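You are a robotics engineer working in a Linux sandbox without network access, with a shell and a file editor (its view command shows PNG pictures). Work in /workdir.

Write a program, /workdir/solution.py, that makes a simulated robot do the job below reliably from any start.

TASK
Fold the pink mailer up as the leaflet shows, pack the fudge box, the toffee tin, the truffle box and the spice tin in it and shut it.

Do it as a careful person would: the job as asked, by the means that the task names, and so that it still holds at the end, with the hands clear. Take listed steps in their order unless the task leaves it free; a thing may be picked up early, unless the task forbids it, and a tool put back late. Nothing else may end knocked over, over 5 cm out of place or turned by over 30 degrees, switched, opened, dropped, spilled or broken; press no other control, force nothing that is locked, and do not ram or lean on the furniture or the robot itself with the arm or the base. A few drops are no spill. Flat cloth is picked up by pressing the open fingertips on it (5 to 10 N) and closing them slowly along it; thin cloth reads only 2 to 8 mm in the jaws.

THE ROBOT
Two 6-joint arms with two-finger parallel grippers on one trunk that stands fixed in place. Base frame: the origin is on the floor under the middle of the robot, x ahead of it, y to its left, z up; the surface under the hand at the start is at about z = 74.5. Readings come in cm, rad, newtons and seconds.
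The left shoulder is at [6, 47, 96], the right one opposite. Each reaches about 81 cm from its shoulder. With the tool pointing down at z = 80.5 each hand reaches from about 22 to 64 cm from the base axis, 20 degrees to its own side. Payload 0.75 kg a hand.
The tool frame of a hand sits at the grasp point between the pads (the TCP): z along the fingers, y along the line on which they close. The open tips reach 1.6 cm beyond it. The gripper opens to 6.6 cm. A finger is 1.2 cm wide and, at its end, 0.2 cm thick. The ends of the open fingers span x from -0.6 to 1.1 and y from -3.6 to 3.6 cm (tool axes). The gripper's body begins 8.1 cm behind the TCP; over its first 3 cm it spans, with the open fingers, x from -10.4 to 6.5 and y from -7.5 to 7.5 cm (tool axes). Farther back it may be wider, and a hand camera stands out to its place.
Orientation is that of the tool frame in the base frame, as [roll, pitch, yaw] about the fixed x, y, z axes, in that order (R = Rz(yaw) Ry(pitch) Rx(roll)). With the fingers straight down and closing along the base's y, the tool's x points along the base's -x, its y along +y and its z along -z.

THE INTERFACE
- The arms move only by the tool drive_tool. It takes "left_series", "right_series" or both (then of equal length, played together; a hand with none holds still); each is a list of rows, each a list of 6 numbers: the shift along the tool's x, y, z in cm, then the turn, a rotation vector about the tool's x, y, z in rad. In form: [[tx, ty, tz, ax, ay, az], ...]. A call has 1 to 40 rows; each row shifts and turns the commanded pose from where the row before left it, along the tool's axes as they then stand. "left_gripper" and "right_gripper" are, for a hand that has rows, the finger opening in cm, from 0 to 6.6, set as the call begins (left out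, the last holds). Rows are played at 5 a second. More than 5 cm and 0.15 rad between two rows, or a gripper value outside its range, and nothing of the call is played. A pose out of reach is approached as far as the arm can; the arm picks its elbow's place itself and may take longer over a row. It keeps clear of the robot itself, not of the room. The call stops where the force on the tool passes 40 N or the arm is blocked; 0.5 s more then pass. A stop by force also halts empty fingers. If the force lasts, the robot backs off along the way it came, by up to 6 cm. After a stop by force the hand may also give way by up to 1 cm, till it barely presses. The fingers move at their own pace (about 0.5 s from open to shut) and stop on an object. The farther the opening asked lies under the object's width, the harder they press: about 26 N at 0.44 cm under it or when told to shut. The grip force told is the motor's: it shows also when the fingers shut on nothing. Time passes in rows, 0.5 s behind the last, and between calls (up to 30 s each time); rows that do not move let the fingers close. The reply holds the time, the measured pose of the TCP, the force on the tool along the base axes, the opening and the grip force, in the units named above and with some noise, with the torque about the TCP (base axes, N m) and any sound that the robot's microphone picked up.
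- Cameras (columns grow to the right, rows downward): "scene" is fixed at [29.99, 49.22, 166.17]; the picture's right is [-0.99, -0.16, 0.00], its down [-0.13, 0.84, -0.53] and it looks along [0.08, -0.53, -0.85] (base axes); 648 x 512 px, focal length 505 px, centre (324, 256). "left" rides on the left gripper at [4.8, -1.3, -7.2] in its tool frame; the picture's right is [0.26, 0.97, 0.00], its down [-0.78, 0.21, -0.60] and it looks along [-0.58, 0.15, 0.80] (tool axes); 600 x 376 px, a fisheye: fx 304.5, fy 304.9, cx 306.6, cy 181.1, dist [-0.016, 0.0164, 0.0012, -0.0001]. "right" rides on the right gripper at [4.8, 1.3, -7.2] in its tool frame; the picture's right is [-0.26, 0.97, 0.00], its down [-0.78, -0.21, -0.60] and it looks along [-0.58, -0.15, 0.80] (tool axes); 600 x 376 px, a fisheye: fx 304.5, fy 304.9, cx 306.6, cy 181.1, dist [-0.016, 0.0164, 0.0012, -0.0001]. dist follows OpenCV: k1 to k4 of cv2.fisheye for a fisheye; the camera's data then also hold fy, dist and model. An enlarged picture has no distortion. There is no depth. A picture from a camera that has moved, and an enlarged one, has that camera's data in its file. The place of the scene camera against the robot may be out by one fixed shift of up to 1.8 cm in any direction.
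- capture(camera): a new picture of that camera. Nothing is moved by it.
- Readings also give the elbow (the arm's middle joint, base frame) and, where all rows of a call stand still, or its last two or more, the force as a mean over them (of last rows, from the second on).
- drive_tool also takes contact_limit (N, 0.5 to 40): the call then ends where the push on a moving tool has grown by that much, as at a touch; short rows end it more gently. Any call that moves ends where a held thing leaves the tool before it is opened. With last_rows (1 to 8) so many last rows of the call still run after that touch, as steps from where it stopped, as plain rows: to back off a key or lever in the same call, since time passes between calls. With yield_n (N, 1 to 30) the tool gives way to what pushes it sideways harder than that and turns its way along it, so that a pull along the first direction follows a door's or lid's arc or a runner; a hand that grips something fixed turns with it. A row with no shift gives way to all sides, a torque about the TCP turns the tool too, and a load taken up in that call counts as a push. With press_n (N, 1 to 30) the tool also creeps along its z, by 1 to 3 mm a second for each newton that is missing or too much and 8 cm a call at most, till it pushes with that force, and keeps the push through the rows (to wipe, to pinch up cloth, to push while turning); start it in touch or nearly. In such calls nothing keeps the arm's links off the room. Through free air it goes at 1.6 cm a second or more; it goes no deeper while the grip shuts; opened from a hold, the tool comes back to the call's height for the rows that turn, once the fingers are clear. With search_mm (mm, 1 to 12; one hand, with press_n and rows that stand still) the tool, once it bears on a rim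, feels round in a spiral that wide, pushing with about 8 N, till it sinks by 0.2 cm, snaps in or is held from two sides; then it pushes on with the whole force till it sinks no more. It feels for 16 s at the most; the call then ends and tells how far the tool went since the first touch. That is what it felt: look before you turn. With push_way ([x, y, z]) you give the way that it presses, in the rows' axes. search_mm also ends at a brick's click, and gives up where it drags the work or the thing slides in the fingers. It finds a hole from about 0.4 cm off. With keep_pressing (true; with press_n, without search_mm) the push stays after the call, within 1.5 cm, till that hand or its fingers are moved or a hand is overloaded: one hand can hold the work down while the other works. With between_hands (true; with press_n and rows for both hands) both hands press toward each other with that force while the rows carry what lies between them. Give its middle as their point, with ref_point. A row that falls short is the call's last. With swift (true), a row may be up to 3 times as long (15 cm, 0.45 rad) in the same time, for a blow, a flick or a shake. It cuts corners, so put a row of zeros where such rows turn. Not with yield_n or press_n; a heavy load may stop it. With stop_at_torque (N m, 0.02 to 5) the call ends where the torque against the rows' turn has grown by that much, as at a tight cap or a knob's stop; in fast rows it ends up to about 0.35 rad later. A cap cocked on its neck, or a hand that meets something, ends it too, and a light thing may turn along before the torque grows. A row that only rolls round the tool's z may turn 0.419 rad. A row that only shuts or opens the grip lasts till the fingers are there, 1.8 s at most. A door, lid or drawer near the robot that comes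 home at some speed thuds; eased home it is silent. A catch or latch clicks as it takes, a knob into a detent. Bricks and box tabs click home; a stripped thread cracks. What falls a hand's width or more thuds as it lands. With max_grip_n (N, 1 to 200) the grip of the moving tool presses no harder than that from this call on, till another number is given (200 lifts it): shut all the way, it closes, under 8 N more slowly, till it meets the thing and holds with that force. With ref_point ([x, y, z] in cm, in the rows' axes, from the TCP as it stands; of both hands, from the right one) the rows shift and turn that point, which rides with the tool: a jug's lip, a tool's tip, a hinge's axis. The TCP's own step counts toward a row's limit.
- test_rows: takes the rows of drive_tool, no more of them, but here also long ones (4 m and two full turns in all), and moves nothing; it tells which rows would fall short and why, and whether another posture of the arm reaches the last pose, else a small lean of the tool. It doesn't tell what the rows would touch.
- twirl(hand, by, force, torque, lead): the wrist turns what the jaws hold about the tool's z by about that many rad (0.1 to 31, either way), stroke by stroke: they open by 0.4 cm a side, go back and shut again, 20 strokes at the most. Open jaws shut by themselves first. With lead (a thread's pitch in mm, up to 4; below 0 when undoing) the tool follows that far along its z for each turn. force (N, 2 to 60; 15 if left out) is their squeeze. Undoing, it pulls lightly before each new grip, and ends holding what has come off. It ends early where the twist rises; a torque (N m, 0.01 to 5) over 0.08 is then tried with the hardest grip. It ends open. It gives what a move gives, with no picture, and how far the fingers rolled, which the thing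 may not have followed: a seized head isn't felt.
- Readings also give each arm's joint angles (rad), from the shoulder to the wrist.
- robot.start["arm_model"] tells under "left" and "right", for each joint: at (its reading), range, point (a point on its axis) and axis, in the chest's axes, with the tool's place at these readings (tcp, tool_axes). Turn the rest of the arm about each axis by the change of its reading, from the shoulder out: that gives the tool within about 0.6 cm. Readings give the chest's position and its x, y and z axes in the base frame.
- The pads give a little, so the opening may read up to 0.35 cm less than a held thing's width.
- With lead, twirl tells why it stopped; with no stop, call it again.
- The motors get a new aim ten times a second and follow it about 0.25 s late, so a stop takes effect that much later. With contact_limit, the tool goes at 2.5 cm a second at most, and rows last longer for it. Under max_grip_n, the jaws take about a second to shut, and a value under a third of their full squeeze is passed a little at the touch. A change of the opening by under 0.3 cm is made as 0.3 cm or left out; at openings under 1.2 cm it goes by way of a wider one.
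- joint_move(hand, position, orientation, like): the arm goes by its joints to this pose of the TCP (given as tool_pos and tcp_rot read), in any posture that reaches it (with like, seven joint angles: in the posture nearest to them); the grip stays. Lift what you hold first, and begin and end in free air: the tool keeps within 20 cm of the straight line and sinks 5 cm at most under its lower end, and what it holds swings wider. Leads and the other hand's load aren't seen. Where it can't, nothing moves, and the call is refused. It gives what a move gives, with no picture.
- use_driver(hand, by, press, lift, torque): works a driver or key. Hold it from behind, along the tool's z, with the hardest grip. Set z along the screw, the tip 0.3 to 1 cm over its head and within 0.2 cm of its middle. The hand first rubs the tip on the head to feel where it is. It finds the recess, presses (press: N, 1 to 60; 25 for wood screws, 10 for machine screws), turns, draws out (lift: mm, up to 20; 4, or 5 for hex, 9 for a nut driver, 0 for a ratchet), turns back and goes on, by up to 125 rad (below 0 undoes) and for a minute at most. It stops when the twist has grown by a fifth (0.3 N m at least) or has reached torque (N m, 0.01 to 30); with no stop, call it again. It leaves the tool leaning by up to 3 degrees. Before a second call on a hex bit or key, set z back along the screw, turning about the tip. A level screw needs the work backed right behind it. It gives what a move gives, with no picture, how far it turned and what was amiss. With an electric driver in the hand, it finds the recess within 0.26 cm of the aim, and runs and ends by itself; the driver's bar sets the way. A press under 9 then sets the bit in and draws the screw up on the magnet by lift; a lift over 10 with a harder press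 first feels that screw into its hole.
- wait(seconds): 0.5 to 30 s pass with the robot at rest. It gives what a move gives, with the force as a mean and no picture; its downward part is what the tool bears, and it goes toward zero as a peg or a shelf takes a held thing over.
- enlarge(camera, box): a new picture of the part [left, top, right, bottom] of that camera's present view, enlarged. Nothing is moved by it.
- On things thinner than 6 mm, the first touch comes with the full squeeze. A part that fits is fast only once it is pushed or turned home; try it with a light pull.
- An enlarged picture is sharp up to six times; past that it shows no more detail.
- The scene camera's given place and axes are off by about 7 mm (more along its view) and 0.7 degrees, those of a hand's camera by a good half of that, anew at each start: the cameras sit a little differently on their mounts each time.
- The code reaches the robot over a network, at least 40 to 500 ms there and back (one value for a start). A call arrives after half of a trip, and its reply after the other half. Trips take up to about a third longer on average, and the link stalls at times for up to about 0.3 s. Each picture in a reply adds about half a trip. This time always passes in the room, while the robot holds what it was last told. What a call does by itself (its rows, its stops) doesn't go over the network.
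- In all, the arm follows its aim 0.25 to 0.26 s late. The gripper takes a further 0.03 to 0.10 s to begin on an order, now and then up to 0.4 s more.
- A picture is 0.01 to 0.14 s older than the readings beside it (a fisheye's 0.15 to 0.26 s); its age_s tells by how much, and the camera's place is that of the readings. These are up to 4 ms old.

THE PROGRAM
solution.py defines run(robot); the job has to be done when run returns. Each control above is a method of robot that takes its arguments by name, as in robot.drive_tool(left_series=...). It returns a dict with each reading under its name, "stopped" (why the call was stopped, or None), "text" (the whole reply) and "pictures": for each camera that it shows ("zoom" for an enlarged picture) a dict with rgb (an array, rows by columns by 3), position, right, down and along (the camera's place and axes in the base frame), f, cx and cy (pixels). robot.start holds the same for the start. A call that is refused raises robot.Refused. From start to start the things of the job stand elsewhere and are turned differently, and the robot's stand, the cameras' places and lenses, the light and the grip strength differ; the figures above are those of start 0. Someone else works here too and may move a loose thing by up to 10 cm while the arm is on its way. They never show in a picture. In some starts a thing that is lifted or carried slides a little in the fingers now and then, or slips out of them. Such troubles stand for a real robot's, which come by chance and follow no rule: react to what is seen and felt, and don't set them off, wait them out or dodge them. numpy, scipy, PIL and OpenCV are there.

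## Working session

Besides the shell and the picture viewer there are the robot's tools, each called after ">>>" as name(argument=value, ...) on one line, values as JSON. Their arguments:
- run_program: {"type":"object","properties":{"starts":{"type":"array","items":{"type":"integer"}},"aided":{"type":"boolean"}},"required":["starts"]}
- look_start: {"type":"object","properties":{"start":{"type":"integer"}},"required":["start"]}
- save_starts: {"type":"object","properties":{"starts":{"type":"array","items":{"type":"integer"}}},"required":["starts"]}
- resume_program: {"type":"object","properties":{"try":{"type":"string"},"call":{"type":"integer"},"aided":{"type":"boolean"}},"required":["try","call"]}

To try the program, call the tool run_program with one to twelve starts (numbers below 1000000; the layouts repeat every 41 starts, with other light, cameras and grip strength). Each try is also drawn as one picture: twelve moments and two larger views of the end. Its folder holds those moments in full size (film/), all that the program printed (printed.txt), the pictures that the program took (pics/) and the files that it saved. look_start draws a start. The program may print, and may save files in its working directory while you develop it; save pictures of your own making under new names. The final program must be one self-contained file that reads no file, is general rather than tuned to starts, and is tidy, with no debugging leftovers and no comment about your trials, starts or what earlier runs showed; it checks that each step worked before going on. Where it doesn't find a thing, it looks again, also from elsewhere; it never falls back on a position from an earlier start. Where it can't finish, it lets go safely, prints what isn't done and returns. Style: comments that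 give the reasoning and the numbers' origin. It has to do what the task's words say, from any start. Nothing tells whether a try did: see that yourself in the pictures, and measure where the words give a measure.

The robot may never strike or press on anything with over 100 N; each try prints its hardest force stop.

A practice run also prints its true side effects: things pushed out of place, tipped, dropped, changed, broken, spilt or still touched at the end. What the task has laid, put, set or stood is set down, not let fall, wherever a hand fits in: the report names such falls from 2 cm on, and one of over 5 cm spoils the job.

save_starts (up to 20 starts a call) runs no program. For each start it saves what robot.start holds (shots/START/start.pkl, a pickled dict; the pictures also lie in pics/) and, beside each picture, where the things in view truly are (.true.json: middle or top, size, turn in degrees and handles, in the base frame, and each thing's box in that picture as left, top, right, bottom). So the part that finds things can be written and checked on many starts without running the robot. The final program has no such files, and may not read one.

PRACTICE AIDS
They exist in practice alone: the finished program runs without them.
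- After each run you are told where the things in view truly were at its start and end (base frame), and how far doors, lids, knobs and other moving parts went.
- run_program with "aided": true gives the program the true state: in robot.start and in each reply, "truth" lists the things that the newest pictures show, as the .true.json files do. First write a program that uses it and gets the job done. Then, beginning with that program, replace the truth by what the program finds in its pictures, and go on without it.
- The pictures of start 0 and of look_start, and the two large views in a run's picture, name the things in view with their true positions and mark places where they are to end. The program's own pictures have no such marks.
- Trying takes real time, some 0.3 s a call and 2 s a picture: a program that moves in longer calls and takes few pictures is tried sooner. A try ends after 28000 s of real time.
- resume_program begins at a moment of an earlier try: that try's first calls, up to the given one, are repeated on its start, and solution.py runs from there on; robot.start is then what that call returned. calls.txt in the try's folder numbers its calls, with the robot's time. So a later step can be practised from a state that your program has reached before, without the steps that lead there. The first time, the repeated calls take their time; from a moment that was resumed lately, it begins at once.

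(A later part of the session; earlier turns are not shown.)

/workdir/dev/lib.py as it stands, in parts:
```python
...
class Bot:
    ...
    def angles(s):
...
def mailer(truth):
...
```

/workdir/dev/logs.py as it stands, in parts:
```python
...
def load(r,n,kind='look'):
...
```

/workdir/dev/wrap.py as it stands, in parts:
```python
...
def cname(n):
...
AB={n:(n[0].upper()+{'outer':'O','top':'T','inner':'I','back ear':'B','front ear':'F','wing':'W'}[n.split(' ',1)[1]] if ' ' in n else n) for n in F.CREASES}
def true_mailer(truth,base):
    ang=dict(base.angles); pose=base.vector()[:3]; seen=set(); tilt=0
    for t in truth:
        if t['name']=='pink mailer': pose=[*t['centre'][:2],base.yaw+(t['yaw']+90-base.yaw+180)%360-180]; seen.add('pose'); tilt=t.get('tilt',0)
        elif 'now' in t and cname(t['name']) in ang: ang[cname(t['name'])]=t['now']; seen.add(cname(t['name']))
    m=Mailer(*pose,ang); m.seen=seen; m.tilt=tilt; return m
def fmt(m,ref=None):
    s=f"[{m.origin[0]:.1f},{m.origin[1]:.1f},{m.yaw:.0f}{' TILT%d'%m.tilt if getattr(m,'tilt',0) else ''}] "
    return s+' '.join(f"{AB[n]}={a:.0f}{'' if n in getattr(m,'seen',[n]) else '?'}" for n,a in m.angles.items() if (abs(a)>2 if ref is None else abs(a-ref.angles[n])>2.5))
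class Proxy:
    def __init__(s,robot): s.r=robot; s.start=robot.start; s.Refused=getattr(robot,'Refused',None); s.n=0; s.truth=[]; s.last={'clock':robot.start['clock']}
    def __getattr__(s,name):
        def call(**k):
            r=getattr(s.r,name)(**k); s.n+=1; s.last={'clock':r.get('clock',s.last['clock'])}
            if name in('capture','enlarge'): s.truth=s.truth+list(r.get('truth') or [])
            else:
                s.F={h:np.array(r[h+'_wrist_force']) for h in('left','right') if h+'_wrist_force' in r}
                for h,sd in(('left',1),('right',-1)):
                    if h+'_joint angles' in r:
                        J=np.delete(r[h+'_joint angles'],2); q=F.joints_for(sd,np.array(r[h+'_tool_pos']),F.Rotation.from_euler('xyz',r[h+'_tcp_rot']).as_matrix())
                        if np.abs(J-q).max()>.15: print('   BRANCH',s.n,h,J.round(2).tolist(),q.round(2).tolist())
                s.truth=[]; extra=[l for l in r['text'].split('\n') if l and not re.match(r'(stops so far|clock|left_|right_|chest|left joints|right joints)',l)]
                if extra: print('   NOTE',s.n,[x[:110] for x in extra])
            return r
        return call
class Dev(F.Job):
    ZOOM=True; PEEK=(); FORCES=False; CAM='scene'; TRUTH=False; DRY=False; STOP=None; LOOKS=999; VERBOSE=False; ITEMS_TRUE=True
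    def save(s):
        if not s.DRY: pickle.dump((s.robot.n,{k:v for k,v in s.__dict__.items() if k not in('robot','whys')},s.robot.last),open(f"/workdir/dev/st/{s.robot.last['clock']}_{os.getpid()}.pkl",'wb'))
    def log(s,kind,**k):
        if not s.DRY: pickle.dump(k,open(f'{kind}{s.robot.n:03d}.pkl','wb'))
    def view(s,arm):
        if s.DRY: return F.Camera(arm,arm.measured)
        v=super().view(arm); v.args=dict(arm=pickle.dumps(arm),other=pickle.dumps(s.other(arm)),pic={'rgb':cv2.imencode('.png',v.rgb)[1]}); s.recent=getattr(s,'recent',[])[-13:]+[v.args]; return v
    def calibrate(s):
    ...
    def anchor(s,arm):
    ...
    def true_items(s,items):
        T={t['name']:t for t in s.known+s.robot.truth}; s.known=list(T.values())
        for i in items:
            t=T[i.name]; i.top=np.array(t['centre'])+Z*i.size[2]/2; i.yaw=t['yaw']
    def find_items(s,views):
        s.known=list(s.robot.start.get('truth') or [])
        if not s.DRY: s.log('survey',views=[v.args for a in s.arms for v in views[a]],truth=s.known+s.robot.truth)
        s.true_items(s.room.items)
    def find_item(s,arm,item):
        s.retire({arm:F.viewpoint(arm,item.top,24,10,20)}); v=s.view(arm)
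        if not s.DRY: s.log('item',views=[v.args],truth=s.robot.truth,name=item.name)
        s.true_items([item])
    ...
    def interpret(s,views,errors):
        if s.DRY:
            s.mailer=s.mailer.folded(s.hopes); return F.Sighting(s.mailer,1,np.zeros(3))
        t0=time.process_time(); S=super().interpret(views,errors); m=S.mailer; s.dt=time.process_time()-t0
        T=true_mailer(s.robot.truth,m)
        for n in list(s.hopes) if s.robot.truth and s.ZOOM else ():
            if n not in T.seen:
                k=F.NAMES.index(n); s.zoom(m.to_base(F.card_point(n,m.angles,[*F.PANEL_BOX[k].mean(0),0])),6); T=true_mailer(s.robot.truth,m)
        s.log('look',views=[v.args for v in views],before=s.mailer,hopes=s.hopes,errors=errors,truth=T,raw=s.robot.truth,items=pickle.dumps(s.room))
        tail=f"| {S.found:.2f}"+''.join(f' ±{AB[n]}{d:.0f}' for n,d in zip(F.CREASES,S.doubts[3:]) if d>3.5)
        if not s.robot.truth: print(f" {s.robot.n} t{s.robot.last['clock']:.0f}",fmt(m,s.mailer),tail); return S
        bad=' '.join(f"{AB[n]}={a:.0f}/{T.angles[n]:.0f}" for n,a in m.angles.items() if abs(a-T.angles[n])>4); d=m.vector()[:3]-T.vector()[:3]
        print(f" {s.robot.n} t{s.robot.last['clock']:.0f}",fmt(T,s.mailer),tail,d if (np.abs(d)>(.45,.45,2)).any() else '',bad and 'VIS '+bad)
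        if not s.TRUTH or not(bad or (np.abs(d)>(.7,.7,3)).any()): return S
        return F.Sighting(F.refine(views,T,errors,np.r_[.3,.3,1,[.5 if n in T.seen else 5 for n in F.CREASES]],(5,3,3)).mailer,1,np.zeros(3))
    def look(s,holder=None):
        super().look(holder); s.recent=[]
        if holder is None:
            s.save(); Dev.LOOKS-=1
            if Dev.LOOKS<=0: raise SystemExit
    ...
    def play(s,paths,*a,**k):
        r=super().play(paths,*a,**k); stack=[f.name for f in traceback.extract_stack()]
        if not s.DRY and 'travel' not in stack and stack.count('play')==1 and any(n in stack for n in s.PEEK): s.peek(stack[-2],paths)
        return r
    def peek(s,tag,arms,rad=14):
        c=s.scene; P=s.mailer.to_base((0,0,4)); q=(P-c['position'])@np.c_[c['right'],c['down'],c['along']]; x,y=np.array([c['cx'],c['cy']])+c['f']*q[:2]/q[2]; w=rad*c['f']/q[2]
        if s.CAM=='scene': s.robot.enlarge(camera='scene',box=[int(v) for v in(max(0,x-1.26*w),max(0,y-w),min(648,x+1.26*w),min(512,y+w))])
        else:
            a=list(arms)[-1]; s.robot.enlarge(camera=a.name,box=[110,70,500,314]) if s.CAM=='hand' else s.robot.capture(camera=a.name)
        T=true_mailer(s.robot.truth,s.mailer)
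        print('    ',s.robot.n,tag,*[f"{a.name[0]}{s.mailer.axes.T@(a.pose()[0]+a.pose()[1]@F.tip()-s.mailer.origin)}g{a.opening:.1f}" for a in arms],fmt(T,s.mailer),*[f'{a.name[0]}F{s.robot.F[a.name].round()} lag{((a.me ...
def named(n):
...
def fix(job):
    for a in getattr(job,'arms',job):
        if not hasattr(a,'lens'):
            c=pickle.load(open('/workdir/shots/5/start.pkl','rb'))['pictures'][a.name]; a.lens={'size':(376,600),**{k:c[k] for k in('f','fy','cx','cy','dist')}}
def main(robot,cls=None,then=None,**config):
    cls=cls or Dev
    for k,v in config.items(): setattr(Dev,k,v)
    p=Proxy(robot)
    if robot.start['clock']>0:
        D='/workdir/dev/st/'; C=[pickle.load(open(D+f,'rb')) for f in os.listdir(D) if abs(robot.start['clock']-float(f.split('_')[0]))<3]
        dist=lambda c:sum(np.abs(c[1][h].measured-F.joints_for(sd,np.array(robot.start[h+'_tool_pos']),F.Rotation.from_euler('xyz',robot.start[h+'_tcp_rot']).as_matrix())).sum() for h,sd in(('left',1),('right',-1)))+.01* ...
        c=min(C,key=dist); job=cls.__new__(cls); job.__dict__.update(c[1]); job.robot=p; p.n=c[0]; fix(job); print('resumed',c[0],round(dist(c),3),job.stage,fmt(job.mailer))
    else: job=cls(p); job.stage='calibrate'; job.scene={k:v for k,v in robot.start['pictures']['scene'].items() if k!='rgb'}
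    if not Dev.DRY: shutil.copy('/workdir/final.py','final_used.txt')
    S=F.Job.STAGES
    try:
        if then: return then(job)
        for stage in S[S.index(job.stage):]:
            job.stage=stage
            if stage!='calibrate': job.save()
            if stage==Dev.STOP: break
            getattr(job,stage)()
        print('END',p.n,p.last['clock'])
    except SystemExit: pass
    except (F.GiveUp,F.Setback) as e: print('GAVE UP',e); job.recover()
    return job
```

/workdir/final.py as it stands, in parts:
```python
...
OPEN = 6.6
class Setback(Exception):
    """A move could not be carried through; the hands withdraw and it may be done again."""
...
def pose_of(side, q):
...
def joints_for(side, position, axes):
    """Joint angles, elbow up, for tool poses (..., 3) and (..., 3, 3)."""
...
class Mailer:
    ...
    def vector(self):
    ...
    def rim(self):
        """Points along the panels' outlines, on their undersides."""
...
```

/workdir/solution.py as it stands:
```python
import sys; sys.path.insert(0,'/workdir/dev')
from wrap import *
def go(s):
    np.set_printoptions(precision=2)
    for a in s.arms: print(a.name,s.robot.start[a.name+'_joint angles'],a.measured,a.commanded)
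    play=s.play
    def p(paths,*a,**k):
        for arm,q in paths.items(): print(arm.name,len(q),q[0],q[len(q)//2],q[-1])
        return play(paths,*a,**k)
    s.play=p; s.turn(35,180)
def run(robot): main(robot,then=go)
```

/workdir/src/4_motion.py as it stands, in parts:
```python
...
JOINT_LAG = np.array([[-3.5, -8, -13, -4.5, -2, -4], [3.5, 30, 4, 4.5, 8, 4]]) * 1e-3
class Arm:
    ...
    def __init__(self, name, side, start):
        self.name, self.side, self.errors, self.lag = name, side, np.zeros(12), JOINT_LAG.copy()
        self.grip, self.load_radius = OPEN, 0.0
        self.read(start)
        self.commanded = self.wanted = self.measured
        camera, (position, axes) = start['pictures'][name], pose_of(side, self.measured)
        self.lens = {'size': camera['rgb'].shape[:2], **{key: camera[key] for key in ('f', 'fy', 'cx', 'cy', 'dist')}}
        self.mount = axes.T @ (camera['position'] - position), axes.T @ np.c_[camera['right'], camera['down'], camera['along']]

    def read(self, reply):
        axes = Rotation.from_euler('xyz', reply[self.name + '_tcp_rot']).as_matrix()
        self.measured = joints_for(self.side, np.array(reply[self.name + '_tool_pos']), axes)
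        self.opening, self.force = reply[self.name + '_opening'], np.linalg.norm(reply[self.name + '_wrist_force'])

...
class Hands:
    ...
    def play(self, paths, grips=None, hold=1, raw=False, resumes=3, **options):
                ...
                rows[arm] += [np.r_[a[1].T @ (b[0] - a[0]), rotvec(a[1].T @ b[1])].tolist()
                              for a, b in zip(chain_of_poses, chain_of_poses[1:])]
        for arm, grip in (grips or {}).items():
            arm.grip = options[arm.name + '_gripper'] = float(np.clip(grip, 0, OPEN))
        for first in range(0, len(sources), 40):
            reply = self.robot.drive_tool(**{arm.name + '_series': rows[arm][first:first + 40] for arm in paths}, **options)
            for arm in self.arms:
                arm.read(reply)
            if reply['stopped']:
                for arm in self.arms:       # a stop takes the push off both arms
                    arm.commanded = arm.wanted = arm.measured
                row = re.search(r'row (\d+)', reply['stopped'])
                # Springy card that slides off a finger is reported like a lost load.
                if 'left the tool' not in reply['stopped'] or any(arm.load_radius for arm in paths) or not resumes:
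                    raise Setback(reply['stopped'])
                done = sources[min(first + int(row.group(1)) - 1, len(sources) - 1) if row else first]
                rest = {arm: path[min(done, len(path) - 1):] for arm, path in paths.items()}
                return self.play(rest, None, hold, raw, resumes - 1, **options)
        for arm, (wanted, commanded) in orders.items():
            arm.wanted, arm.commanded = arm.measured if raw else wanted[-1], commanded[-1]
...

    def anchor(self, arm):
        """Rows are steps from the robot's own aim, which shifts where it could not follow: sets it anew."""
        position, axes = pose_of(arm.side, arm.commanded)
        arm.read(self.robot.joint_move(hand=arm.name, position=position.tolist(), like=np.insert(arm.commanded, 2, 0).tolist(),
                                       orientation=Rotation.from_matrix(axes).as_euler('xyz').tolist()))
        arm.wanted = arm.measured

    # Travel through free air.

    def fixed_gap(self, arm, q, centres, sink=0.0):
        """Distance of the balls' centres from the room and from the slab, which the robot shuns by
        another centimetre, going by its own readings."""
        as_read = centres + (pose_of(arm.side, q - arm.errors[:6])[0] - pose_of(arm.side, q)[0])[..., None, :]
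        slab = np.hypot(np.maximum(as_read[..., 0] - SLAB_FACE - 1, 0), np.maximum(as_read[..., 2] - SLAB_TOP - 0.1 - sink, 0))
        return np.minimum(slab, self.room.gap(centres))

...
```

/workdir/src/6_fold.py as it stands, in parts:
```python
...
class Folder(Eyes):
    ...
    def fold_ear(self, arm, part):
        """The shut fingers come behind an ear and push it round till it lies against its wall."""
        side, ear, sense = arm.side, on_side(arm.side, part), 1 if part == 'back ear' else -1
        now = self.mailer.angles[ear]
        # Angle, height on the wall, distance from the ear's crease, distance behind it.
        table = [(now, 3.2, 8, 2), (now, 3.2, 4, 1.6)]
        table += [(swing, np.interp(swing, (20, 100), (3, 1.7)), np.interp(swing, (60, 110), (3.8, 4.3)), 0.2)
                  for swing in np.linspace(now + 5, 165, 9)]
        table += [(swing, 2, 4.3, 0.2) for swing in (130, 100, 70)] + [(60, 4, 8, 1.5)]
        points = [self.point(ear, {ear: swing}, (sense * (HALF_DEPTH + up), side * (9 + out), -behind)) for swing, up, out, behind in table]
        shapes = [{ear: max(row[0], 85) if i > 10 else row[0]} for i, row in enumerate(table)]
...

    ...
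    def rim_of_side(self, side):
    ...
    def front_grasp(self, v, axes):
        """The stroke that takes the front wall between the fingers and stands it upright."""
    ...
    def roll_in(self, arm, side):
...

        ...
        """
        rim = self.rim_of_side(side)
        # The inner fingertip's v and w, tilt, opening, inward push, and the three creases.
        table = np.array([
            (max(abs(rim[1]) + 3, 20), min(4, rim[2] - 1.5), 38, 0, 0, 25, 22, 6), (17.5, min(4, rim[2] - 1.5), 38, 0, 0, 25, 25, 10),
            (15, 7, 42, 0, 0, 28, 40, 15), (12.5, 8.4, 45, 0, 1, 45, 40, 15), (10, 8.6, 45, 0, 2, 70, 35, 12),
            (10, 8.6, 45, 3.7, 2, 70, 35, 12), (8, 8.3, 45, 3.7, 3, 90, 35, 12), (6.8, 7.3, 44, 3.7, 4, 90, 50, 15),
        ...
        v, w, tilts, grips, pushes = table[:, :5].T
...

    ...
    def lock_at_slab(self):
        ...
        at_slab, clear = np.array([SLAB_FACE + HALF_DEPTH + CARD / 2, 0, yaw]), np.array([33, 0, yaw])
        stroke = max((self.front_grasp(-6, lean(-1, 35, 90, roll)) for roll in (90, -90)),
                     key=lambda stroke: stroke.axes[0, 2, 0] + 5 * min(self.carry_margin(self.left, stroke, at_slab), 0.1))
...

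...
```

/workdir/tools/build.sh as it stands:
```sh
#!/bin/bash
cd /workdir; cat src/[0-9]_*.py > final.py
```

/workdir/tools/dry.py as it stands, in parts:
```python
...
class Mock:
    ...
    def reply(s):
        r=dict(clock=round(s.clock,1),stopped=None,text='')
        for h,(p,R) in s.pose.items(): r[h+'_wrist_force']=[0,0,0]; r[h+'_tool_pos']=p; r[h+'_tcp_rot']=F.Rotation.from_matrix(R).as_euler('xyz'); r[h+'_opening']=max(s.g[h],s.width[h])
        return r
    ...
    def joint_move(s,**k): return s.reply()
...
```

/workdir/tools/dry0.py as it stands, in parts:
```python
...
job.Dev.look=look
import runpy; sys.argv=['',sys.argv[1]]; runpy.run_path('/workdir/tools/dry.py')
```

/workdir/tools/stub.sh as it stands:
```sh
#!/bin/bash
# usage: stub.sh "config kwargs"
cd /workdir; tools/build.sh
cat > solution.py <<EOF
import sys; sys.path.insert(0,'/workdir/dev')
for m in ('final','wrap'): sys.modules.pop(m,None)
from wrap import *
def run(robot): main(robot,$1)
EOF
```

```bash
cd /workdir
python3 - <<'E'
p='src/4_motion.py'; s=open(p).read()
s=s.replace("        self.grip, self.load_radius = OPEN, 0.0\n","        self.grip, self.load_radius, self.adrift = OPEN, 0.0, False\n")
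s=s.replace("""        self.opening, self.force =""","""        self.flipped = reply[self.name + '_joint angles'][5] < 0
        self.opening, self.force =""")
a=s.index("            if reply['stopped']:"); b=s.index("                row = re.search")
s=s[:a]+'''            if reply['stopped'] or 'out of reach' in reply['text']:
                for arm in self.arms:       # a stop takes the push off both arms
                    arm.commanded = arm.wanted = arm.measured
                    arm.adrift |= not reply['stopped']
                if not reply['stopped']:
                    raise Setback('an arm fell short')
'''+s[b:]
a=s.index("    def anchor(self"); b=s.index("    # Travel through free air.")
s=s[:a]+'''    def anchor(self, arm):
        """Rows are steps from the robot's own aim, which shifts where it could not follow: sets it anew,
        with the wrist bent the usual way. The left arm counts its joints as the mirror image of the right."""
        position, axes = pose_of(arm.side, arm.commanded)
        like = np.insert(arm.commanded * (-arm.side, 1, 1, -arm.side, 1, -arm.side), 2, 0)
        try:
            arm.read(self.robot.joint_move(hand=arm.name, position=position.tolist(), like=like.tolist(),
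                                           orientation=Rotation.from_matrix(axes).as_euler('xyz').tolist()))
        except self.robot.Refused:
            return
        arm.wanted, arm.adrift = arm.measured, False

'''+s[b:]
open(p,'w').write(s)
p='src/5_look.py'; s=open(p).read()
s=s.replace("""            if np.abs(arm.measured - arm.commanded - JOINT_LAG.mean(0)).max() > 0.04 or \\
                    np.abs(arm.q - joints_for(arm.side, *poses[arm])).max() > 0.02:
""","""            if arm.adrift or arm.flipped or np.abs(arm.measured - arm.commanded - JOINT_LAG.mean(0)).max() > 0.05:
""")
open(p,'w').write(s)
p='dev/wrap.py'; s=open(p).read()
s=s.replace("J=np.delete(r[h+'_joint angles'],2);","J=np.delete(r[h+'_joint angles'],2)*(-sd,1,1,-sd,1,-sd);")
s=s.replace("    for a in getattr(job,'arms',job):\n","    for a in getattr(job,'arms',job):\n        a.__dict__.setdefault('adrift',False)\n")
s=s.replace("            if name in('capture','enlarge'):","            if name in('capture','enlarge'):").replace("x[:110] for x in extra","x[:150] for x in extra")
open(p,'w').write(s)
p='tools/dry.py'; s=open(p).read()
s=s.replace("r[h+'_wrist_force']=[0,0,0];","r[h+'_wrist_force']=[0,0,0]; r[h+'_joint angles']=np.insert(F.joints_for(1 if h=='left' else -1,p,R)*([-1,1,1,-1,1,-1] if h=='left' else 1),2,0);")
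open(p,'w').write(s)
E
tools/stub.sh "STOP='pack',VERBOSE=2.5,LOOKS=5,TRUTH=True,PEEK=('lock_at_slab',)"; python3 - <<'E'
p='/workdir/dev/wrap.py'; s=open(p).read()
s=s.replace("and any(n in stack for n in s.PEEK)","and any(n in stack+getattr(s,'ops',[])[-1:]*0 for n in s.PEEK) and not(s.NOPEEK&set(stack))").replace("ZOOM=True;","ZOOM=True; NOPEEK={'turn_to','withdraw','recover'};").replace("+getattr(s,'ops',[])[-1:]*0","")
open(p,'w').write(s)
E
```

```text
(no output)
```

>>> resume_program(try="runs/115_start5", call=208, aided=true)

```text
start 5: the program ran to its end; ended at 619 s after 96 calls; force stops 0; side effects: none; picture: runs/118_start5/film.png
truly, at the start (base frame, cm): pink mailer middle [33.4, -2.4, 74.6], turned -93.0 degrees; fudge box middle [41.5, 40.4, 76.3], turned 143.0 degrees; pink mailer inside top [33.8, -2.4, 74.8], turned -93.0 degrees; toffee tin middle [35.6, 33.6, 76.3], turned 132.0 degrees; truffle box middle [34.4, -45.9, 76.3], turned 6.0 degrees; spice tin middle [34.0, -36.9, 76.3], turned -5.0 degrees; pink mailer left outer wall middle [34.2, 9.8, 74.6], turned to -0.0 degrees (shut 90.0, open 0.0); pink mailer left wall top middle [34.4, 13.1, 74.6], turned to 0.0 degrees (shut 90.0, open 0.0); pink mailer left inner wall middle [34.6, 16.2, 74.6], turned to 0.0 degrees (shut 90.0, open 0.0); pink mailer left front ear middle [25.7, 9.6, 74.6], turned to -0.0 degrees (shut 90.0, open 0.0); pink mailer left back ear middle [42.5, 8.6, 74.6], turned to 0.0 degrees (shut 90.0, open 0.0); pink mailer right inner wall middle [32.3, -21.0, 74.6], turned to 0.0 degrees (shut 90.0, open 0.0); pink mailer right wall top middle [32.5, -17.8, 74.6], turned to 0.0 degrees (shut 90.0, open 0.0); pink mailer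 front wall middle [24.9, -1.9, 74.6], turned to 0.0 degrees (shut 90.0, open 0.0); pink mailer back wall middle [42.0, -2.9, 74.6], turned to -0.0 degrees (shut 90.0, open 0.0); pink mailer right outer wall middle [32.7, -14.6, 74.6], turned to -0.0 degrees (shut 90.0, open 0.0)
truly, at the end (base frame, cm): pink mailer middle [31.4, -0.9, 74.6], turned 92.0 degrees; fudge box middle [41.5, 40.4, 76.3], turned 143.0 degrees; pink mailer inside top [31.0, -0.9, 74.8], turned 92.0 degrees; toffee tin middle [35.6, 33.6, 76.3], turned 132.0 degrees; truffle box middle [34.4, -45.9, 76.3], turned 6.0 degrees; spice tin middle [34.0, -36.9, 76.3], turned -5.0 degrees; pink mailer right front ear middle [37.2, 10.3, 77.8], turned to 36.9 degrees (shut 90.0, open 0.0); pink mailer left lid wing middle [21.6, -11.4, 85.2], turned to 22.9 degrees (shut 90.0, open 0.0); pink mailer left inner wall middle [32.0, -19.0, 77.3], turned to 16.0 degrees (shut 90.0, open 0.0); pink mailer left back ear middle [26.8, -11.3, 78.1], turned to 61.0 degrees (shut 90.0, open 0.0); pink mailer left wall top middle [31.9, -16.3, 75.6], turned to 10.6 degrees (shut 90.0, open 0.0); pink mailer left outer wall middle [31.8, -13.1, 75.1], turned to 8.3 degrees (shut 90.0, open 0.0); pink mailer right inner wall middle [30.8, 17.2, 77.2], turned to 16.8 degrees (shut 90.0, open 0.0); pink mailer left front ear middle [37.4, -10.9, 78.2], turned to 60.2 degrees (shut 90.0, open 0.0); pink mailer right wall top middle [30.9, 14.5, 75.6], turned to 8.7 degrees (shut 90.0, open 0.0); pink mailer right outer wall middle [31.0, 11.3, 75.1], turned to 8.0 degrees (shut 90.0, open 0.0)
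truly, parts that move: pink mailer left outer wall turns from 90 (shut) to 0 (open) degrees: -0 at the start, -0 to 23.3 on the way, 8.3 at the end; pink mailer left wall top turns from 90 (shut) to 0 (open) degrees: 0 at the start, -0.2 to 17.1 on the way, 10.6 at the end; pink mailer left inner wall turns from 90 (shut) to 0 (open) degrees: 0 at the start, 0 to 16.3 on the way, 16 at the end; pink mailer left front ear turns from 90 (shut) to 0 (open) degrees: -0 at the start, -0 to 78.1 on the way, 60.2 at the end; pink mailer left back ear turns from 90 (shut) to 0 (open) degrees: 0 at the start, -1.2 to 78.8 on the way, 61 at the end; pink mailer right inner wall turns from 90 (shut) to 0 (open) degrees: 0 at the start, 0 to 17.4 on the way, 16.8 at the end; pink mailer right wall top turns from 90 (shut) to 0 (open) degrees: 0 at the start, -0.2 to 15.6 on the way, 8.7 at the end; pink mailer front wall turns from 90 (shut) to 0 (open) degrees: 0 at the start, 0 to 92.7 on the way, 52.6 at the end
resumed 208 0.015 raise_sides [35.3,-2.7,-5] front=40 back=55 flap=-3 LO=5 LT=7 LI=6 LB=80 LF=77 LW=25 RB=77 RF=77
lift_side 0 l0.4:  218 t447 [35.3,-2.9,-5] flap=0 LO=23? LT=9? LI=16 LB=83? | 0.41 ±LT7 ±LI8  
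 223 t451 [35.3,-2.9,-5] flap=0 LO=23? LI=16 LB=87? | 0.43 ±LT7 ±LI7  VIS LI=21/16
lift_side 0 r0.3:  243 t492 [35.3,-2.9,-5] LB=80? RT=7 RI=3 | 0.48 ±RT7 ±RI8  VIS RT=12/7
lift_side 1 r0.5:  251 t514 [35.4,-2.7,-5] flap=0 LW=23? RO=24 RI=17 | 0.51 ±RT7 ±RI8  VIS RT=15/9 RI=8/17
turn 0:  261 t544 [33.9,0.1,179] front=48? RO=20 | 0.59  
     264 follow l[-7.6 -5.7  2.4]g6.6 [33.9,0.1,178] RF=69
     266 follow l[-6.4 -5.2  3.6]g0.3 [34.3,-0.7,177] front=86 RO=6 RF=34
     268 carry l[ 4.6 -5.3  3.6]g0.2 [23.9,-0.7,180] front=89 back=86 RO=4 RF=27
     270 push l[-5.9 -5.3  3.6]g0.2 [23.2,-0.8,180] RO=3 RF=23
     272 push l[-5.6 -5.3  3.7]g0.2 [23.0,-0.7,180] RO=2 RF=20
 274 t568 [23.0,-0.7,181] RO=2 RF=16 | 0.43  VIS RO=20/2 RF=80/16
     277 follow r[1.5 9.6 8.8]g0.0 [23.1,-0.7,181] LO=1 LB=77
     279 follow r[1.2 7.  3.8]g3.6 [23.1,-0.7,181] LO=0 LB=77
     281 follow r[1.7 6.8 2.5]g2.9 [23.0,-0.6,181] LO=0 LB=77
     283 follow r[1.8 8.2 2. ]g1.0 [23.1,-0.6,181] LO=0 LB=69 LF=65
     285 set_grip r[1.7 8.4 1.9]g0.0 [23.1,-0.6,181] LO=0 LB=69 LF=64
     287 let_go r[1.8 8.3 2. ]g4.0 [23.1,-0.6,181] LO=0 LB=50 LF=56
 293 t596 [23.1,-0.6,181] LO=4? LI=13? LF=56 | 0.57 ±LT9 ±LI9  VIS LF=73/56
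     296 carry l[-14.8  -5.4   3.6]g0.2 [31.8,-1.2,180] front=85 back=64 LF=60 RO=5 RF=25
     298 let_go l[-4.7 -4.5  3.4]g6.5 [31.5,-1.0,181] front=53 back=63 LF=60 RO=8 RF=37
turn 0 r0.7:  304 t615 [31.4,-0.9,182] front=51? back=67? LO=8 LI=16 LB=61 LF=60 RO=8 RF=37 | 0.35 [-0.2 -0.6 -0.8] VIS LO=3/8 LB=70/61 LF=56/60 RO=0/8 RT=14/9 RI=21/17 RF=20/37
```

```bash
cd /workdir; cat > /tmp/a.py <<'E'
from logs import *
for r,n in(('118',304),('115',148)):
  d=load(r,n); L=[t['name'].replace('pink mailer ','') for t in d['raw']]
  print(len(L),[x for x in L if x not in('pink mailer','inside','toffee tin','fudge box','truffle box','spice tin')][-22:])
E
tools/py /tmp/a.py; tail -6 runs/118_start5/calls.txt; sed -n 29,33p dev/lib.py | cut -c1-300; grep -n "def zoom" -A5 dev/arm.py | cut -c1-300; python3 tools/mont.py last 3 0.62 "3[0-9][0-9]_zoom" >/dev/null; ls runs/118_start5/pics/*zoom.png | tail -22 | xargs -n1 basename | tr '\n' ' '
```

```text
64 ['right wall top', 'right outer wall', 'right front ear', 'left lid wing', 'left inner wall', 'left back ear', 'left wall top', 'left outer wall', 'right inner wall', 'left front ear', 'right wall top', 'right outer wall', 'right front ear', 'left lid wing', 'left inner wall', 'left back ear', 'left wall top', 'left outer wall', 'right inner wall', 'left front ear', 'right wall top', 'right outer wall']
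48 ['left outer wall', 'right lid wing', 'right inner wall', 'right wall top', 'right outer wall', 'right front ear', 'left front ear', 'right back ear', 'left wall top', 'left inner wall', 'left outer wall', 'right lid wing', 'right inner wall', 'right wall top', 'right outer wall', 'right front ear', 'left front ear', 'right back ear', 'left wall top', 'left inner wall', 'left outer wall', 'right lid wing']
299 609.6 s drive_tool
300 614.9 s drive_tool
301 615.1 s capture
302 615.4 s capture
303 619.0 s enlarge
304 619.3 s enlarge
    def zoom(s,P,rad):
        p=project(s.scene,P)[0]; w=rad*s.scene['f']/np.linalg.norm(np.array(P)-s.scene['position'])
        b=[max(0,p[0]-w*1.26),max(0,p[1]-w),min(648,p[0]+w*1.26),min(512,p[1]+w)]
        r=s.robot.enlarge(camera='scene',box=[int(x) for x in b]); s.truth=r.get('truth'); return r['pictures']['zoom']
    def drive(s,paths,grip={},step=3.,turn=.12,hold=1,**kw):
263_zoom.png 267_zoom.png 268_zoom.png 310_zoom.png 313_zoom.png 315_zoom.png 317_zoom.png 319_zoom.png 321_zoom.png 327_zoom.png 329_zoom.png 331_zoom.png 333_zoom.png 335_zoom.png 337_zoom.png 341_zoom.png 342_zoom.png 343_zoom.png 347_zoom.png 349_zoom.png 354_zoom.png 355_zoom.png 
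```

```bash
cd /workdir
python3 - <<'E'
p='dev/wrap.py'; s=open(p).read()
a=s.index("class Proxy:"); b=s.index("class Dev(")
s=s[:a]+'''class Proxy:
    def __init__(s,robot):
        s.r=robot; s.start=robot.start; s.Refused=getattr(robot,'Refused',None); s.n=0; s.known={}; s.last={'clock':robot.start['clock']}; s.note(robot.start)
    def note(s,r):
        for t in r.get('truth') or []: s.known[t['name']]=dict(t,n=s.n)
    @property
    def truth(s): return list(s.known.values())
    def __getattr__(s,name):
        def call(**k):
            r=getattr(s.r,name)(**k); s.n+=1; s.last={'clock':r.get('clock',s.last['clock'])}; s.note(r)
            if name not in('capture','enlarge'):
                s.F={h:np.array(r[h+'_wrist_force']) for h in('left','right') if h+'_wrist_force' in r}
                for h,sd in(('left',1),('right',-1)):
                    if h+'_joint angles' in r and r[h+'_joint angles'][5]<0: print('   FLIPPED',s.n,h)
                extra=[l for l in r['text'].split('\\n') if l and not re.match(r'(stops so far|clock|left_|right_|chest|left joints|right joints)',l)]
                if extra: print('   NOTE',s.n,[x[:100] for x in extra])
            return r
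        return call
'''+s[b:]
s=s.replace("def true_mailer(truth,base):","def true_mailer(truth,base,since=-1):").replace("seen=set(); tilt=0","seen=set(); old=set(); tilt=0")
s=s.replace("ang[cname(t['name'])]=t['now']; seen.add(cname(t['name']))","ang[cname(t['name'])]=t['now']; (seen if t.get('n',0)>=since else old).add(cname(t['name']))").replace("m.seen=seen;","m.seen=seen; m.old=old;")
s=s.replace("""{'' if n in getattr(m,'seen',[n]) else '?'}""","""{'' if n in getattr(m,'seen',[n]) else '~' if n in getattr(m,'old',[]) else '?'}""")
a=s.index("        T=true_mailer(s.robot.truth,m)\n"); b=s.index("        s.log('look'")
s=s[:a]+"        T=true_mailer(s.robot.truth,m,s.free_since)\n"+s[b:]
s=s.replace("""        bad=' '.join(f"{AB[n]}={a:.0f}/{T.angles[n]:.0f}" for n,a in m.angles.items() if abs(a-T.angles[n])>4); d=m.vector()[:3]-T.vector()[:3]
""","""        for n in T.old:
            if n in s.hopes or abs(m.angles[n]-T.angles[n])<9 or abs(m.angles[n]-s.mailer.angles[n])<6: T.angles[n]=m.angles[n]
        bad=' '.join(f"{AB[n]}={a:.0f}/{T.angles[n]:.0f}" for n,a in m.angles.items() if abs(a-T.angles[n])>(9 if n.endswith(('top','inner')) else 5)); d=m.vector()[:3]-T.vector()[:3]
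""")
s=s.replace("fmt(T,s.mailer),tail,d if","fmt(T,s.mailer,5),tail,d if").replace("def fmt(m,ref=None):","def fmt(m,ref=None,by=2.5):").replace("abs(a-ref.angles[n])>2.5","abs(a-ref.angles[n])>by")
s=s.replace("if d>3.5)","if d>3.5 and not n.endswith(('top','inner')))")
s=s.replace("        super().look(holder); s.recent=[]","        s.free_since=s.robot.n; super().look(holder); s.recent=[]")
s=s.replace("        T=true_mailer(s.robot.truth,s.mailer)\n        print('    ',s.robot.n,tag","        T=true_mailer([t for t in s.robot.truth if t['n']>=s.robot.n-1],s.mailer)\n        print('    ',s.robot.n,tag")
s=s.replace("        if s.CAM=='scene':","        if not s.CAM: pass\n        elif s.CAM=='scene':").replace("CAM='scene'; TRUTH","CAM=None; TRUTH")
s=s.replace("if k not in('robot','whys')},s.robot.last)","if k not in('robot','whys')},s.robot.last,s.robot.known)").replace("p.n=c[0]; fix(job);","p.n=c[0]; fix(job); p.known={**(c[3] if len(c)>3 else {}),**{k:dict(v,n=p.n) for k,v in p.known.items()}};")
s=s.replace("T={t['name']:t for t in s.known+s.robot.truth}; s.known=list(T.values())","T=s.robot.known").replace("        s.known=list(s.robot.start.get('truth') or [])\n","").replace("truth=s.known+s.robot.truth","truth=s.robot.truth")
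open(p,'w').write(s)

p='src/6_fold.py'; s=open(p).read()
s=s.replace("np.linspace(now + 5, 165, 9)]","np.linspace(now + 5, 178, 9)]")
s=s.replace("self.front_grasp(-6, lean","self.front_grasp(-3.5, lean")
s=s.replace("        rim = self.rim_of_side(side)\n        # The inner","        # The inner")
s=s.replace("""            (max(abs(rim[1]) + 3, 20), min(4, rim[2] - 1.5), 38, 0, 0, 25, 22, 6), (17.5, min(4, rim[2] - 1.5), 38, 0, 0, 25, 25, 10),
""","""            (23.5, 3, 38, 0, 0, 5, 10, 15), (23, 0.8, 38, 0, 0, 5, 10, 15), (19.5, 0.8, 38, 0, 0, 5, 10, 15), (17.5, 4, 38, 0, 0, 20, 25, 15),
""")
open(p,'w').write(s)
E
tools/stub.sh "STOP='pack',VERBOSE=2.5,LOOKS=4,TRUTH=True,PEEK=('lock_at_slab',)"
```

```text
(no output)
```

>>> resume_program(try="runs/118_start5", call=261, aided=true)

```text
start 5: the program ran to its end; ended at 806 s after 100 calls; force stops 0; side effects: none; picture: runs/119_start5/film.png
truly, at the start (base frame, cm): pink mailer middle [33.4, -2.4, 74.6], turned -93.0 degrees; fudge box middle [41.5, 40.4, 76.3], turned 143.0 degrees; pink mailer inside top [33.8, -2.4, 74.8], turned -93.0 degrees; toffee tin middle [35.6, 33.6, 76.3], turned 132.0 degrees; truffle box middle [34.4, -45.9, 76.3], turned 6.0 degrees; spice tin middle [34.0, -36.9, 76.3], turned -5.0 degrees; pink mailer left outer wall middle [34.2, 9.8, 74.6], turned to -0.0 degrees (shut 90.0, open 0.0); pink mailer left wall top middle [34.4, 13.1, 74.6], turned to 0.0 degrees (shut 90.0, open 0.0); pink mailer left inner wall middle [34.6, 16.2, 74.6], turned to 0.0 degrees (shut 90.0, open 0.0); pink mailer left front ear middle [25.7, 9.6, 74.6], turned to -0.0 degrees (shut 90.0, open 0.0); pink mailer left back ear middle [42.5, 8.6, 74.6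], turned to 0.0 degrees (shut 90.0, open 0.0); pink mailer right inner wall middle [32.3, -21.0, 74.6], turned to 0.0 degrees (shut 90.0, open 0.0); pink mailer right wall top middle [32.5, -17.8, 74.6], turned to 0.0 degrees (shut 90.0, open 0.0); pink mailer front wall middle [24.9, -1.9, 74.6], turned to 0.0 degrees (shut 90.0, open 0.0); pink mailer back wall middle [42.0, -2.9, 74.6], turned to -0.0 degrees (shut 90.0, open 0.0); pink mailer right outer wall middle [32.7, -14.6, 74.6], turned to -0.0 degrees (shut 90.0, open 0.0)
truly, at the end (base frame, cm): pink mailer middle [32.3, -0.2, 74.6], turned 93.0 degrees; fudge box middle [41.5, 40.4, 76.3], turned 143.0 degrees; pink mailer inside top [31.9, -0.2, 74.8], turned 93.0 degrees; toffee tin middle [35.6, 33.6, 76.3], turned 132.0 degrees; truffle box middle [34.4, -45.9, 76.3], turned 6.0 degrees; spice tin middle [34.0, -36.9, 76.3], turned -5.0 degrees; pink mailer left front ear middle [38.4, -10.1, 78.2], turned to 60.2 degrees (shut 90.0, open 0.0); pink mailer right inner wall middle [31.5, 18.0, 77.2], turned to 14.9 degrees (shut 90.0, open 0.0); pink mailer right lid wing middle [20.9, 9.7, 84.7], turned to 1.4 degrees (shut 90.0, open 0.0); pink mailer right front ear middle [37.3, 9.9, 78.3], turned to 70.2 degrees (shut 90.0, open 0.0); pink mailer right back ear middle [27.1, 9.2, 78.2], turned to 76.9 degrees (shut 90.0, open 0.0); pink mailer right wall top middle [31.6, 15.2, 75.6], turned to 7.5 degrees (shut 90.0, open 0.0); pink mailer left inner wall middle [33.1, -17.6, 78.1], turned to 15.7 degrees (shut 90.0, open 0.0); pink mailer right outer wall middle [31.8, 12.0, 75.1], turned to 8.7 degrees (shut 90.0, open 0.0); pink mailer left wall top middle [33.0, -15.5, 75.7], turned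 to 25.1 degrees (shut 90.0, open 0.0); pink mailer left outer wall middle [32.9, -12.4, 75.1], turned to 8.5 degrees (shut 90.0, open 0.0)
truly, parts that move: pink mailer left outer wall turns from 90 (shut) to 0 (open) degrees: -0 at the start, -0 to 23.3 on the way, 8.5 at the end; pink mailer left wall top turns from 90 (shut) to 0 (open) degrees: 0 at the start, 0 to 25.2 on the way, 25.1 at the end; pink mailer left inner wall turns from 90 (shut) to 0 (open) degrees: 0 at the start, 0 to 16.3 on the way, 15.7 at the end; pink mailer left front ear turns from 90 (shut) to 0 (open) degrees: -0 at the start, -0 to 77.9 on the way, 60.2 at the end; pink mailer left back ear turns from 90 (shut) to 0 (open) degrees: 0 at the start, 0 to 78.7 on the way, 60.7 at the end; pink mailer right inner wall turns from 90 (shut) to 0 (open) degrees: 0 at the start, 0 to 17.4 on the way, 14.9 at the end; pink mailer right wall top turns from 90 (shut) to 0 (open) degrees: 0 at the start, 0 to 15.6 on the way, 7.5 at the end; pink mailer front wall turns from 90 (shut) to 0 (open) degrees: 0 at the start, 0 to 92.7 on the way, 52.6 at the end
LF=60 RO=8 RI=15
     307 let_go l[-4.8 -2.8  2.7]g6.6 [31.9,-0.2,183] front=52 back=62 LO=9 LB=61 LF=60 RO=9 RI=15
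lock_at_slab 1 r0.9:  311 t680 [31.7,-0.1,184] front=52 back=61 LO=9 LB=61 LF=60 RO=9 RI=15 | 0.49  VIS LO=1/9 LB=45/61 RO=0/9
     313 follow l[-7.1 -3.2  2.3]g6.6 [31.7,-0.1,184] 
     314 follow l[-5.8 -3.2  2.6]g0.2 [32.0,-0.2,186] front=88 RF=71
     315 carry l[ 2.5 -3.6  2.5]g0.2 [23.5,0.0,182] front=89 back=90 RF=71
     316 push l[-5.8 -3.1  2.6]g0.2 [23.2,-0.1,181] RO=6 RF=71
     317 push l[-5.6 -3.   2.5]g0.2 [23.0,-0.1,180] RO=2 RF=71
 319 t699 [23.0,-0.1,180] LO=1 RO=2 RF=71 | 0.63  
     321 follow r[1.4 9.8 8.8]g0.0 [23.0,-0.1,180] LF=60 RO=2
     322 follow r[1.3 7.6 3.2]g3.7 [23.0,-0.1,180] LF=60 RO=1
     323 follow r[1.8 7.4 2.3]g3.1 [23.0,-0.1,180] LO=-0 RO=-0
     324 follow r[1.8 8.8 1.9]g1.0 [23.0,-0.1,180] LF=53 RO=-0
     325 set_grip r[1.9 8.9 1.8]g0.0 [23.0,-0.1,181] LF=56
     326 let_go r[1.9 9.1 1.9]g4.0 [23.0,-0.1,181] LB=48 LF=54
 329 t725 [23.0,-0.2,180] LB=46 RO=0 | 0.62  VIS LB=60/46
     331 carry l[-15.3  -3.2   2.4]g0.2 [32.6,-0.1,181] front=87 back=59 LO=10 LB=61 RO=10
     332 let_go l[-5.4 -2.8  2.4]g6.6 [32.2,0.0,182] front=53 back=59 LO=10 LB=61 RO=10
lock_at_slab 2 r1.1:  336 t743 [32.2,0.0,182] front=53 back=59 LO=10 LB=61 RO=10 | 0.16 [-0.   2.5  1.3] VIS front=46/53 LO=1/10 LB=44/61 RO=0/10
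     338 follow l[-7.3 -3.4  2. ]g6.6 [32.2,0.0,182] 
     339 follow l[-6.1 -3.1  2.7]g0.2 [32.8,-0.3,184] front=89 LO=8
     340 carry l[ 3.  -3.5  2.6]g0.2 [23.5,0.0,181] front=89 back=89 LO=8
     341 push l[-5.8 -3.1  2.6]g0.2 [23.2,-0.1,181] RO=6
     342 push l[-5.6 -3.1  2.6]g0.2 [23.1,-0.1,181] RO=3
 344 t765 [23.0,-0.1,181] LO=1 RO=0 | 0.66  VIS LO=6/1 RO=10/0
     346 follow r[1.4 9.9 8.6]g0.0 [23.0,-0.1,181] 
     347 follow r[1.7 7.6 3.2]g3.7 [23.0,-0.1,181] 
     348 follow r[1.8 7.5 2.2]g3.1 [23.0,-0.1,181] LF=63
     349 follow r[1.7 8.8 1.7]g1.0 [23.1,0.0,181] LF=49
     350 set_grip r[1.7 9.  1.6]g0.0 [23.1,0.0,181] LF=52
     351 let_go r[1.8 9.2 1.5]g4.0 [23.1,0.0,181] LB=46 LF=47
 354 t790 [23.1,0.0,181] LB=45 LF=47 | 0.62 ±LO11  VIS LB=60/45 LF=52/47
     356 carry l[-15.3  -2.8   2.6]g0.2 [32.6,-0.2,182] front=87 back=64 LO=8 LB=61 LF=60 RO=9 RI=15
     357 let_go l[-5.5 -2.7  2.6]g6.6 [32.3,-0.2,183] front=53 back=62 LO=8 LB=61 LF=60 RO=9 RI=15
lock_at_slab 3 r1.0:  361 t805 [32.3,-0.2,183] front=53 back=62 LO=8 LF=60 RO=9 | 0.12 [-0.1  3.6 -0.3] VIS back=70/62 LO=1/8 LF=45/60 RO=0/9
```

```bash
cd /workdir; head -20 runs/119_start5/printed.txt | cut -c1-200
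```

```text
resumed 261 0.034 lock_sides [34.3,-0.0,178] front=48 back=55 LO=22 LT=10 LI=16 LB=79 LF=78 LW=23 RO=20 RT=9 RI=17 RB=79 RF=79
     263 follow l[-7.5 -3.2  2.3]g6.6 [33.9,0.1,179] 
     264 follow l[-6.1 -3.   3. ]g0.2 [34.6,-0.2,181] front=88
     265 carry l[ 5.  -3.   2.9]g0.2 [23.5,0.0,181] front=89 back=89 LF=76
     266 push l[-5.8 -3.   2.9]g0.2 [23.2,0.0,181] LF=75 RO=9
     267 push l[-5.7 -3.   2.9]g0.2 [23.2,-0.1,181] LF=75 RO=7
 269 t566 [23.1,-0.1,181] RO=4 | 0.43  VIS RO=20/4
     271 follow r[1.6 9.8 8.8]g0.0 [23.1,0.0,181] LO=3 LT=23
     272 follow r[1.4 7.1 3.8]g3.7 [23.1,0.0,181] LO=1 LT=23 LB=78 RO=1
     273 follow r[1.8 6.9 2.3]g3.0 [23.0,0.0,181] LO=-0 LT=23 LB=76 RO=-0
     274 follow r[1.5 8.7 1.7]g0.9 [23.0,0.0,181] LO=0 LT=23 LB=66 LF=50 RO=-0
     275 set_grip r[1.6 8.9 1.6]g0.0 [23.1,0.0,181] LO=0 LT=23 LB=66 LF=52
     276 let_go r[1.7 8.9 1.5]g4.0 [23.1,0.0,181] LO=1 LT=23 LB=47 LF=49
 279 t596 [23.0,0.0,181] LO=1 LT=23 LB=46 LF=50 | 0.43  VIS LB=79/46 LF=69/50
     281 carry l[-15.   -2.6   2.8]g0.2 [32.2,-0.2,181] front=87 back=64 LO=9 LB=61 LF=60 RO=8
     282 let_go l[-4.9 -2.4  3. ]g6.6 [31.8,-0.2,182] front=52 back=61 LO=9 LB=61 LF=60 RO=8
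lock_at_slab 0 r0.9:  286 t614 [31.5,0.0,183] front=52 back=61 LO=9 LB=61 LF=60 RO=9 | 0.45  VIS LO=1/9 LB=51/61 LF=53/60 RO=1/9
     288 follow l[-7.3 -3.2  2.3]g6.6 [31.5,0.0,183] 
     289 follow l[-6.  -3.1  2.9]g0.2 [32.0,-0.2,185] front=88 back=58
     290 carry l[ 2.2 -3.5  2.8]g0.2 [23.6,0.0,182] front=89 back=89
```

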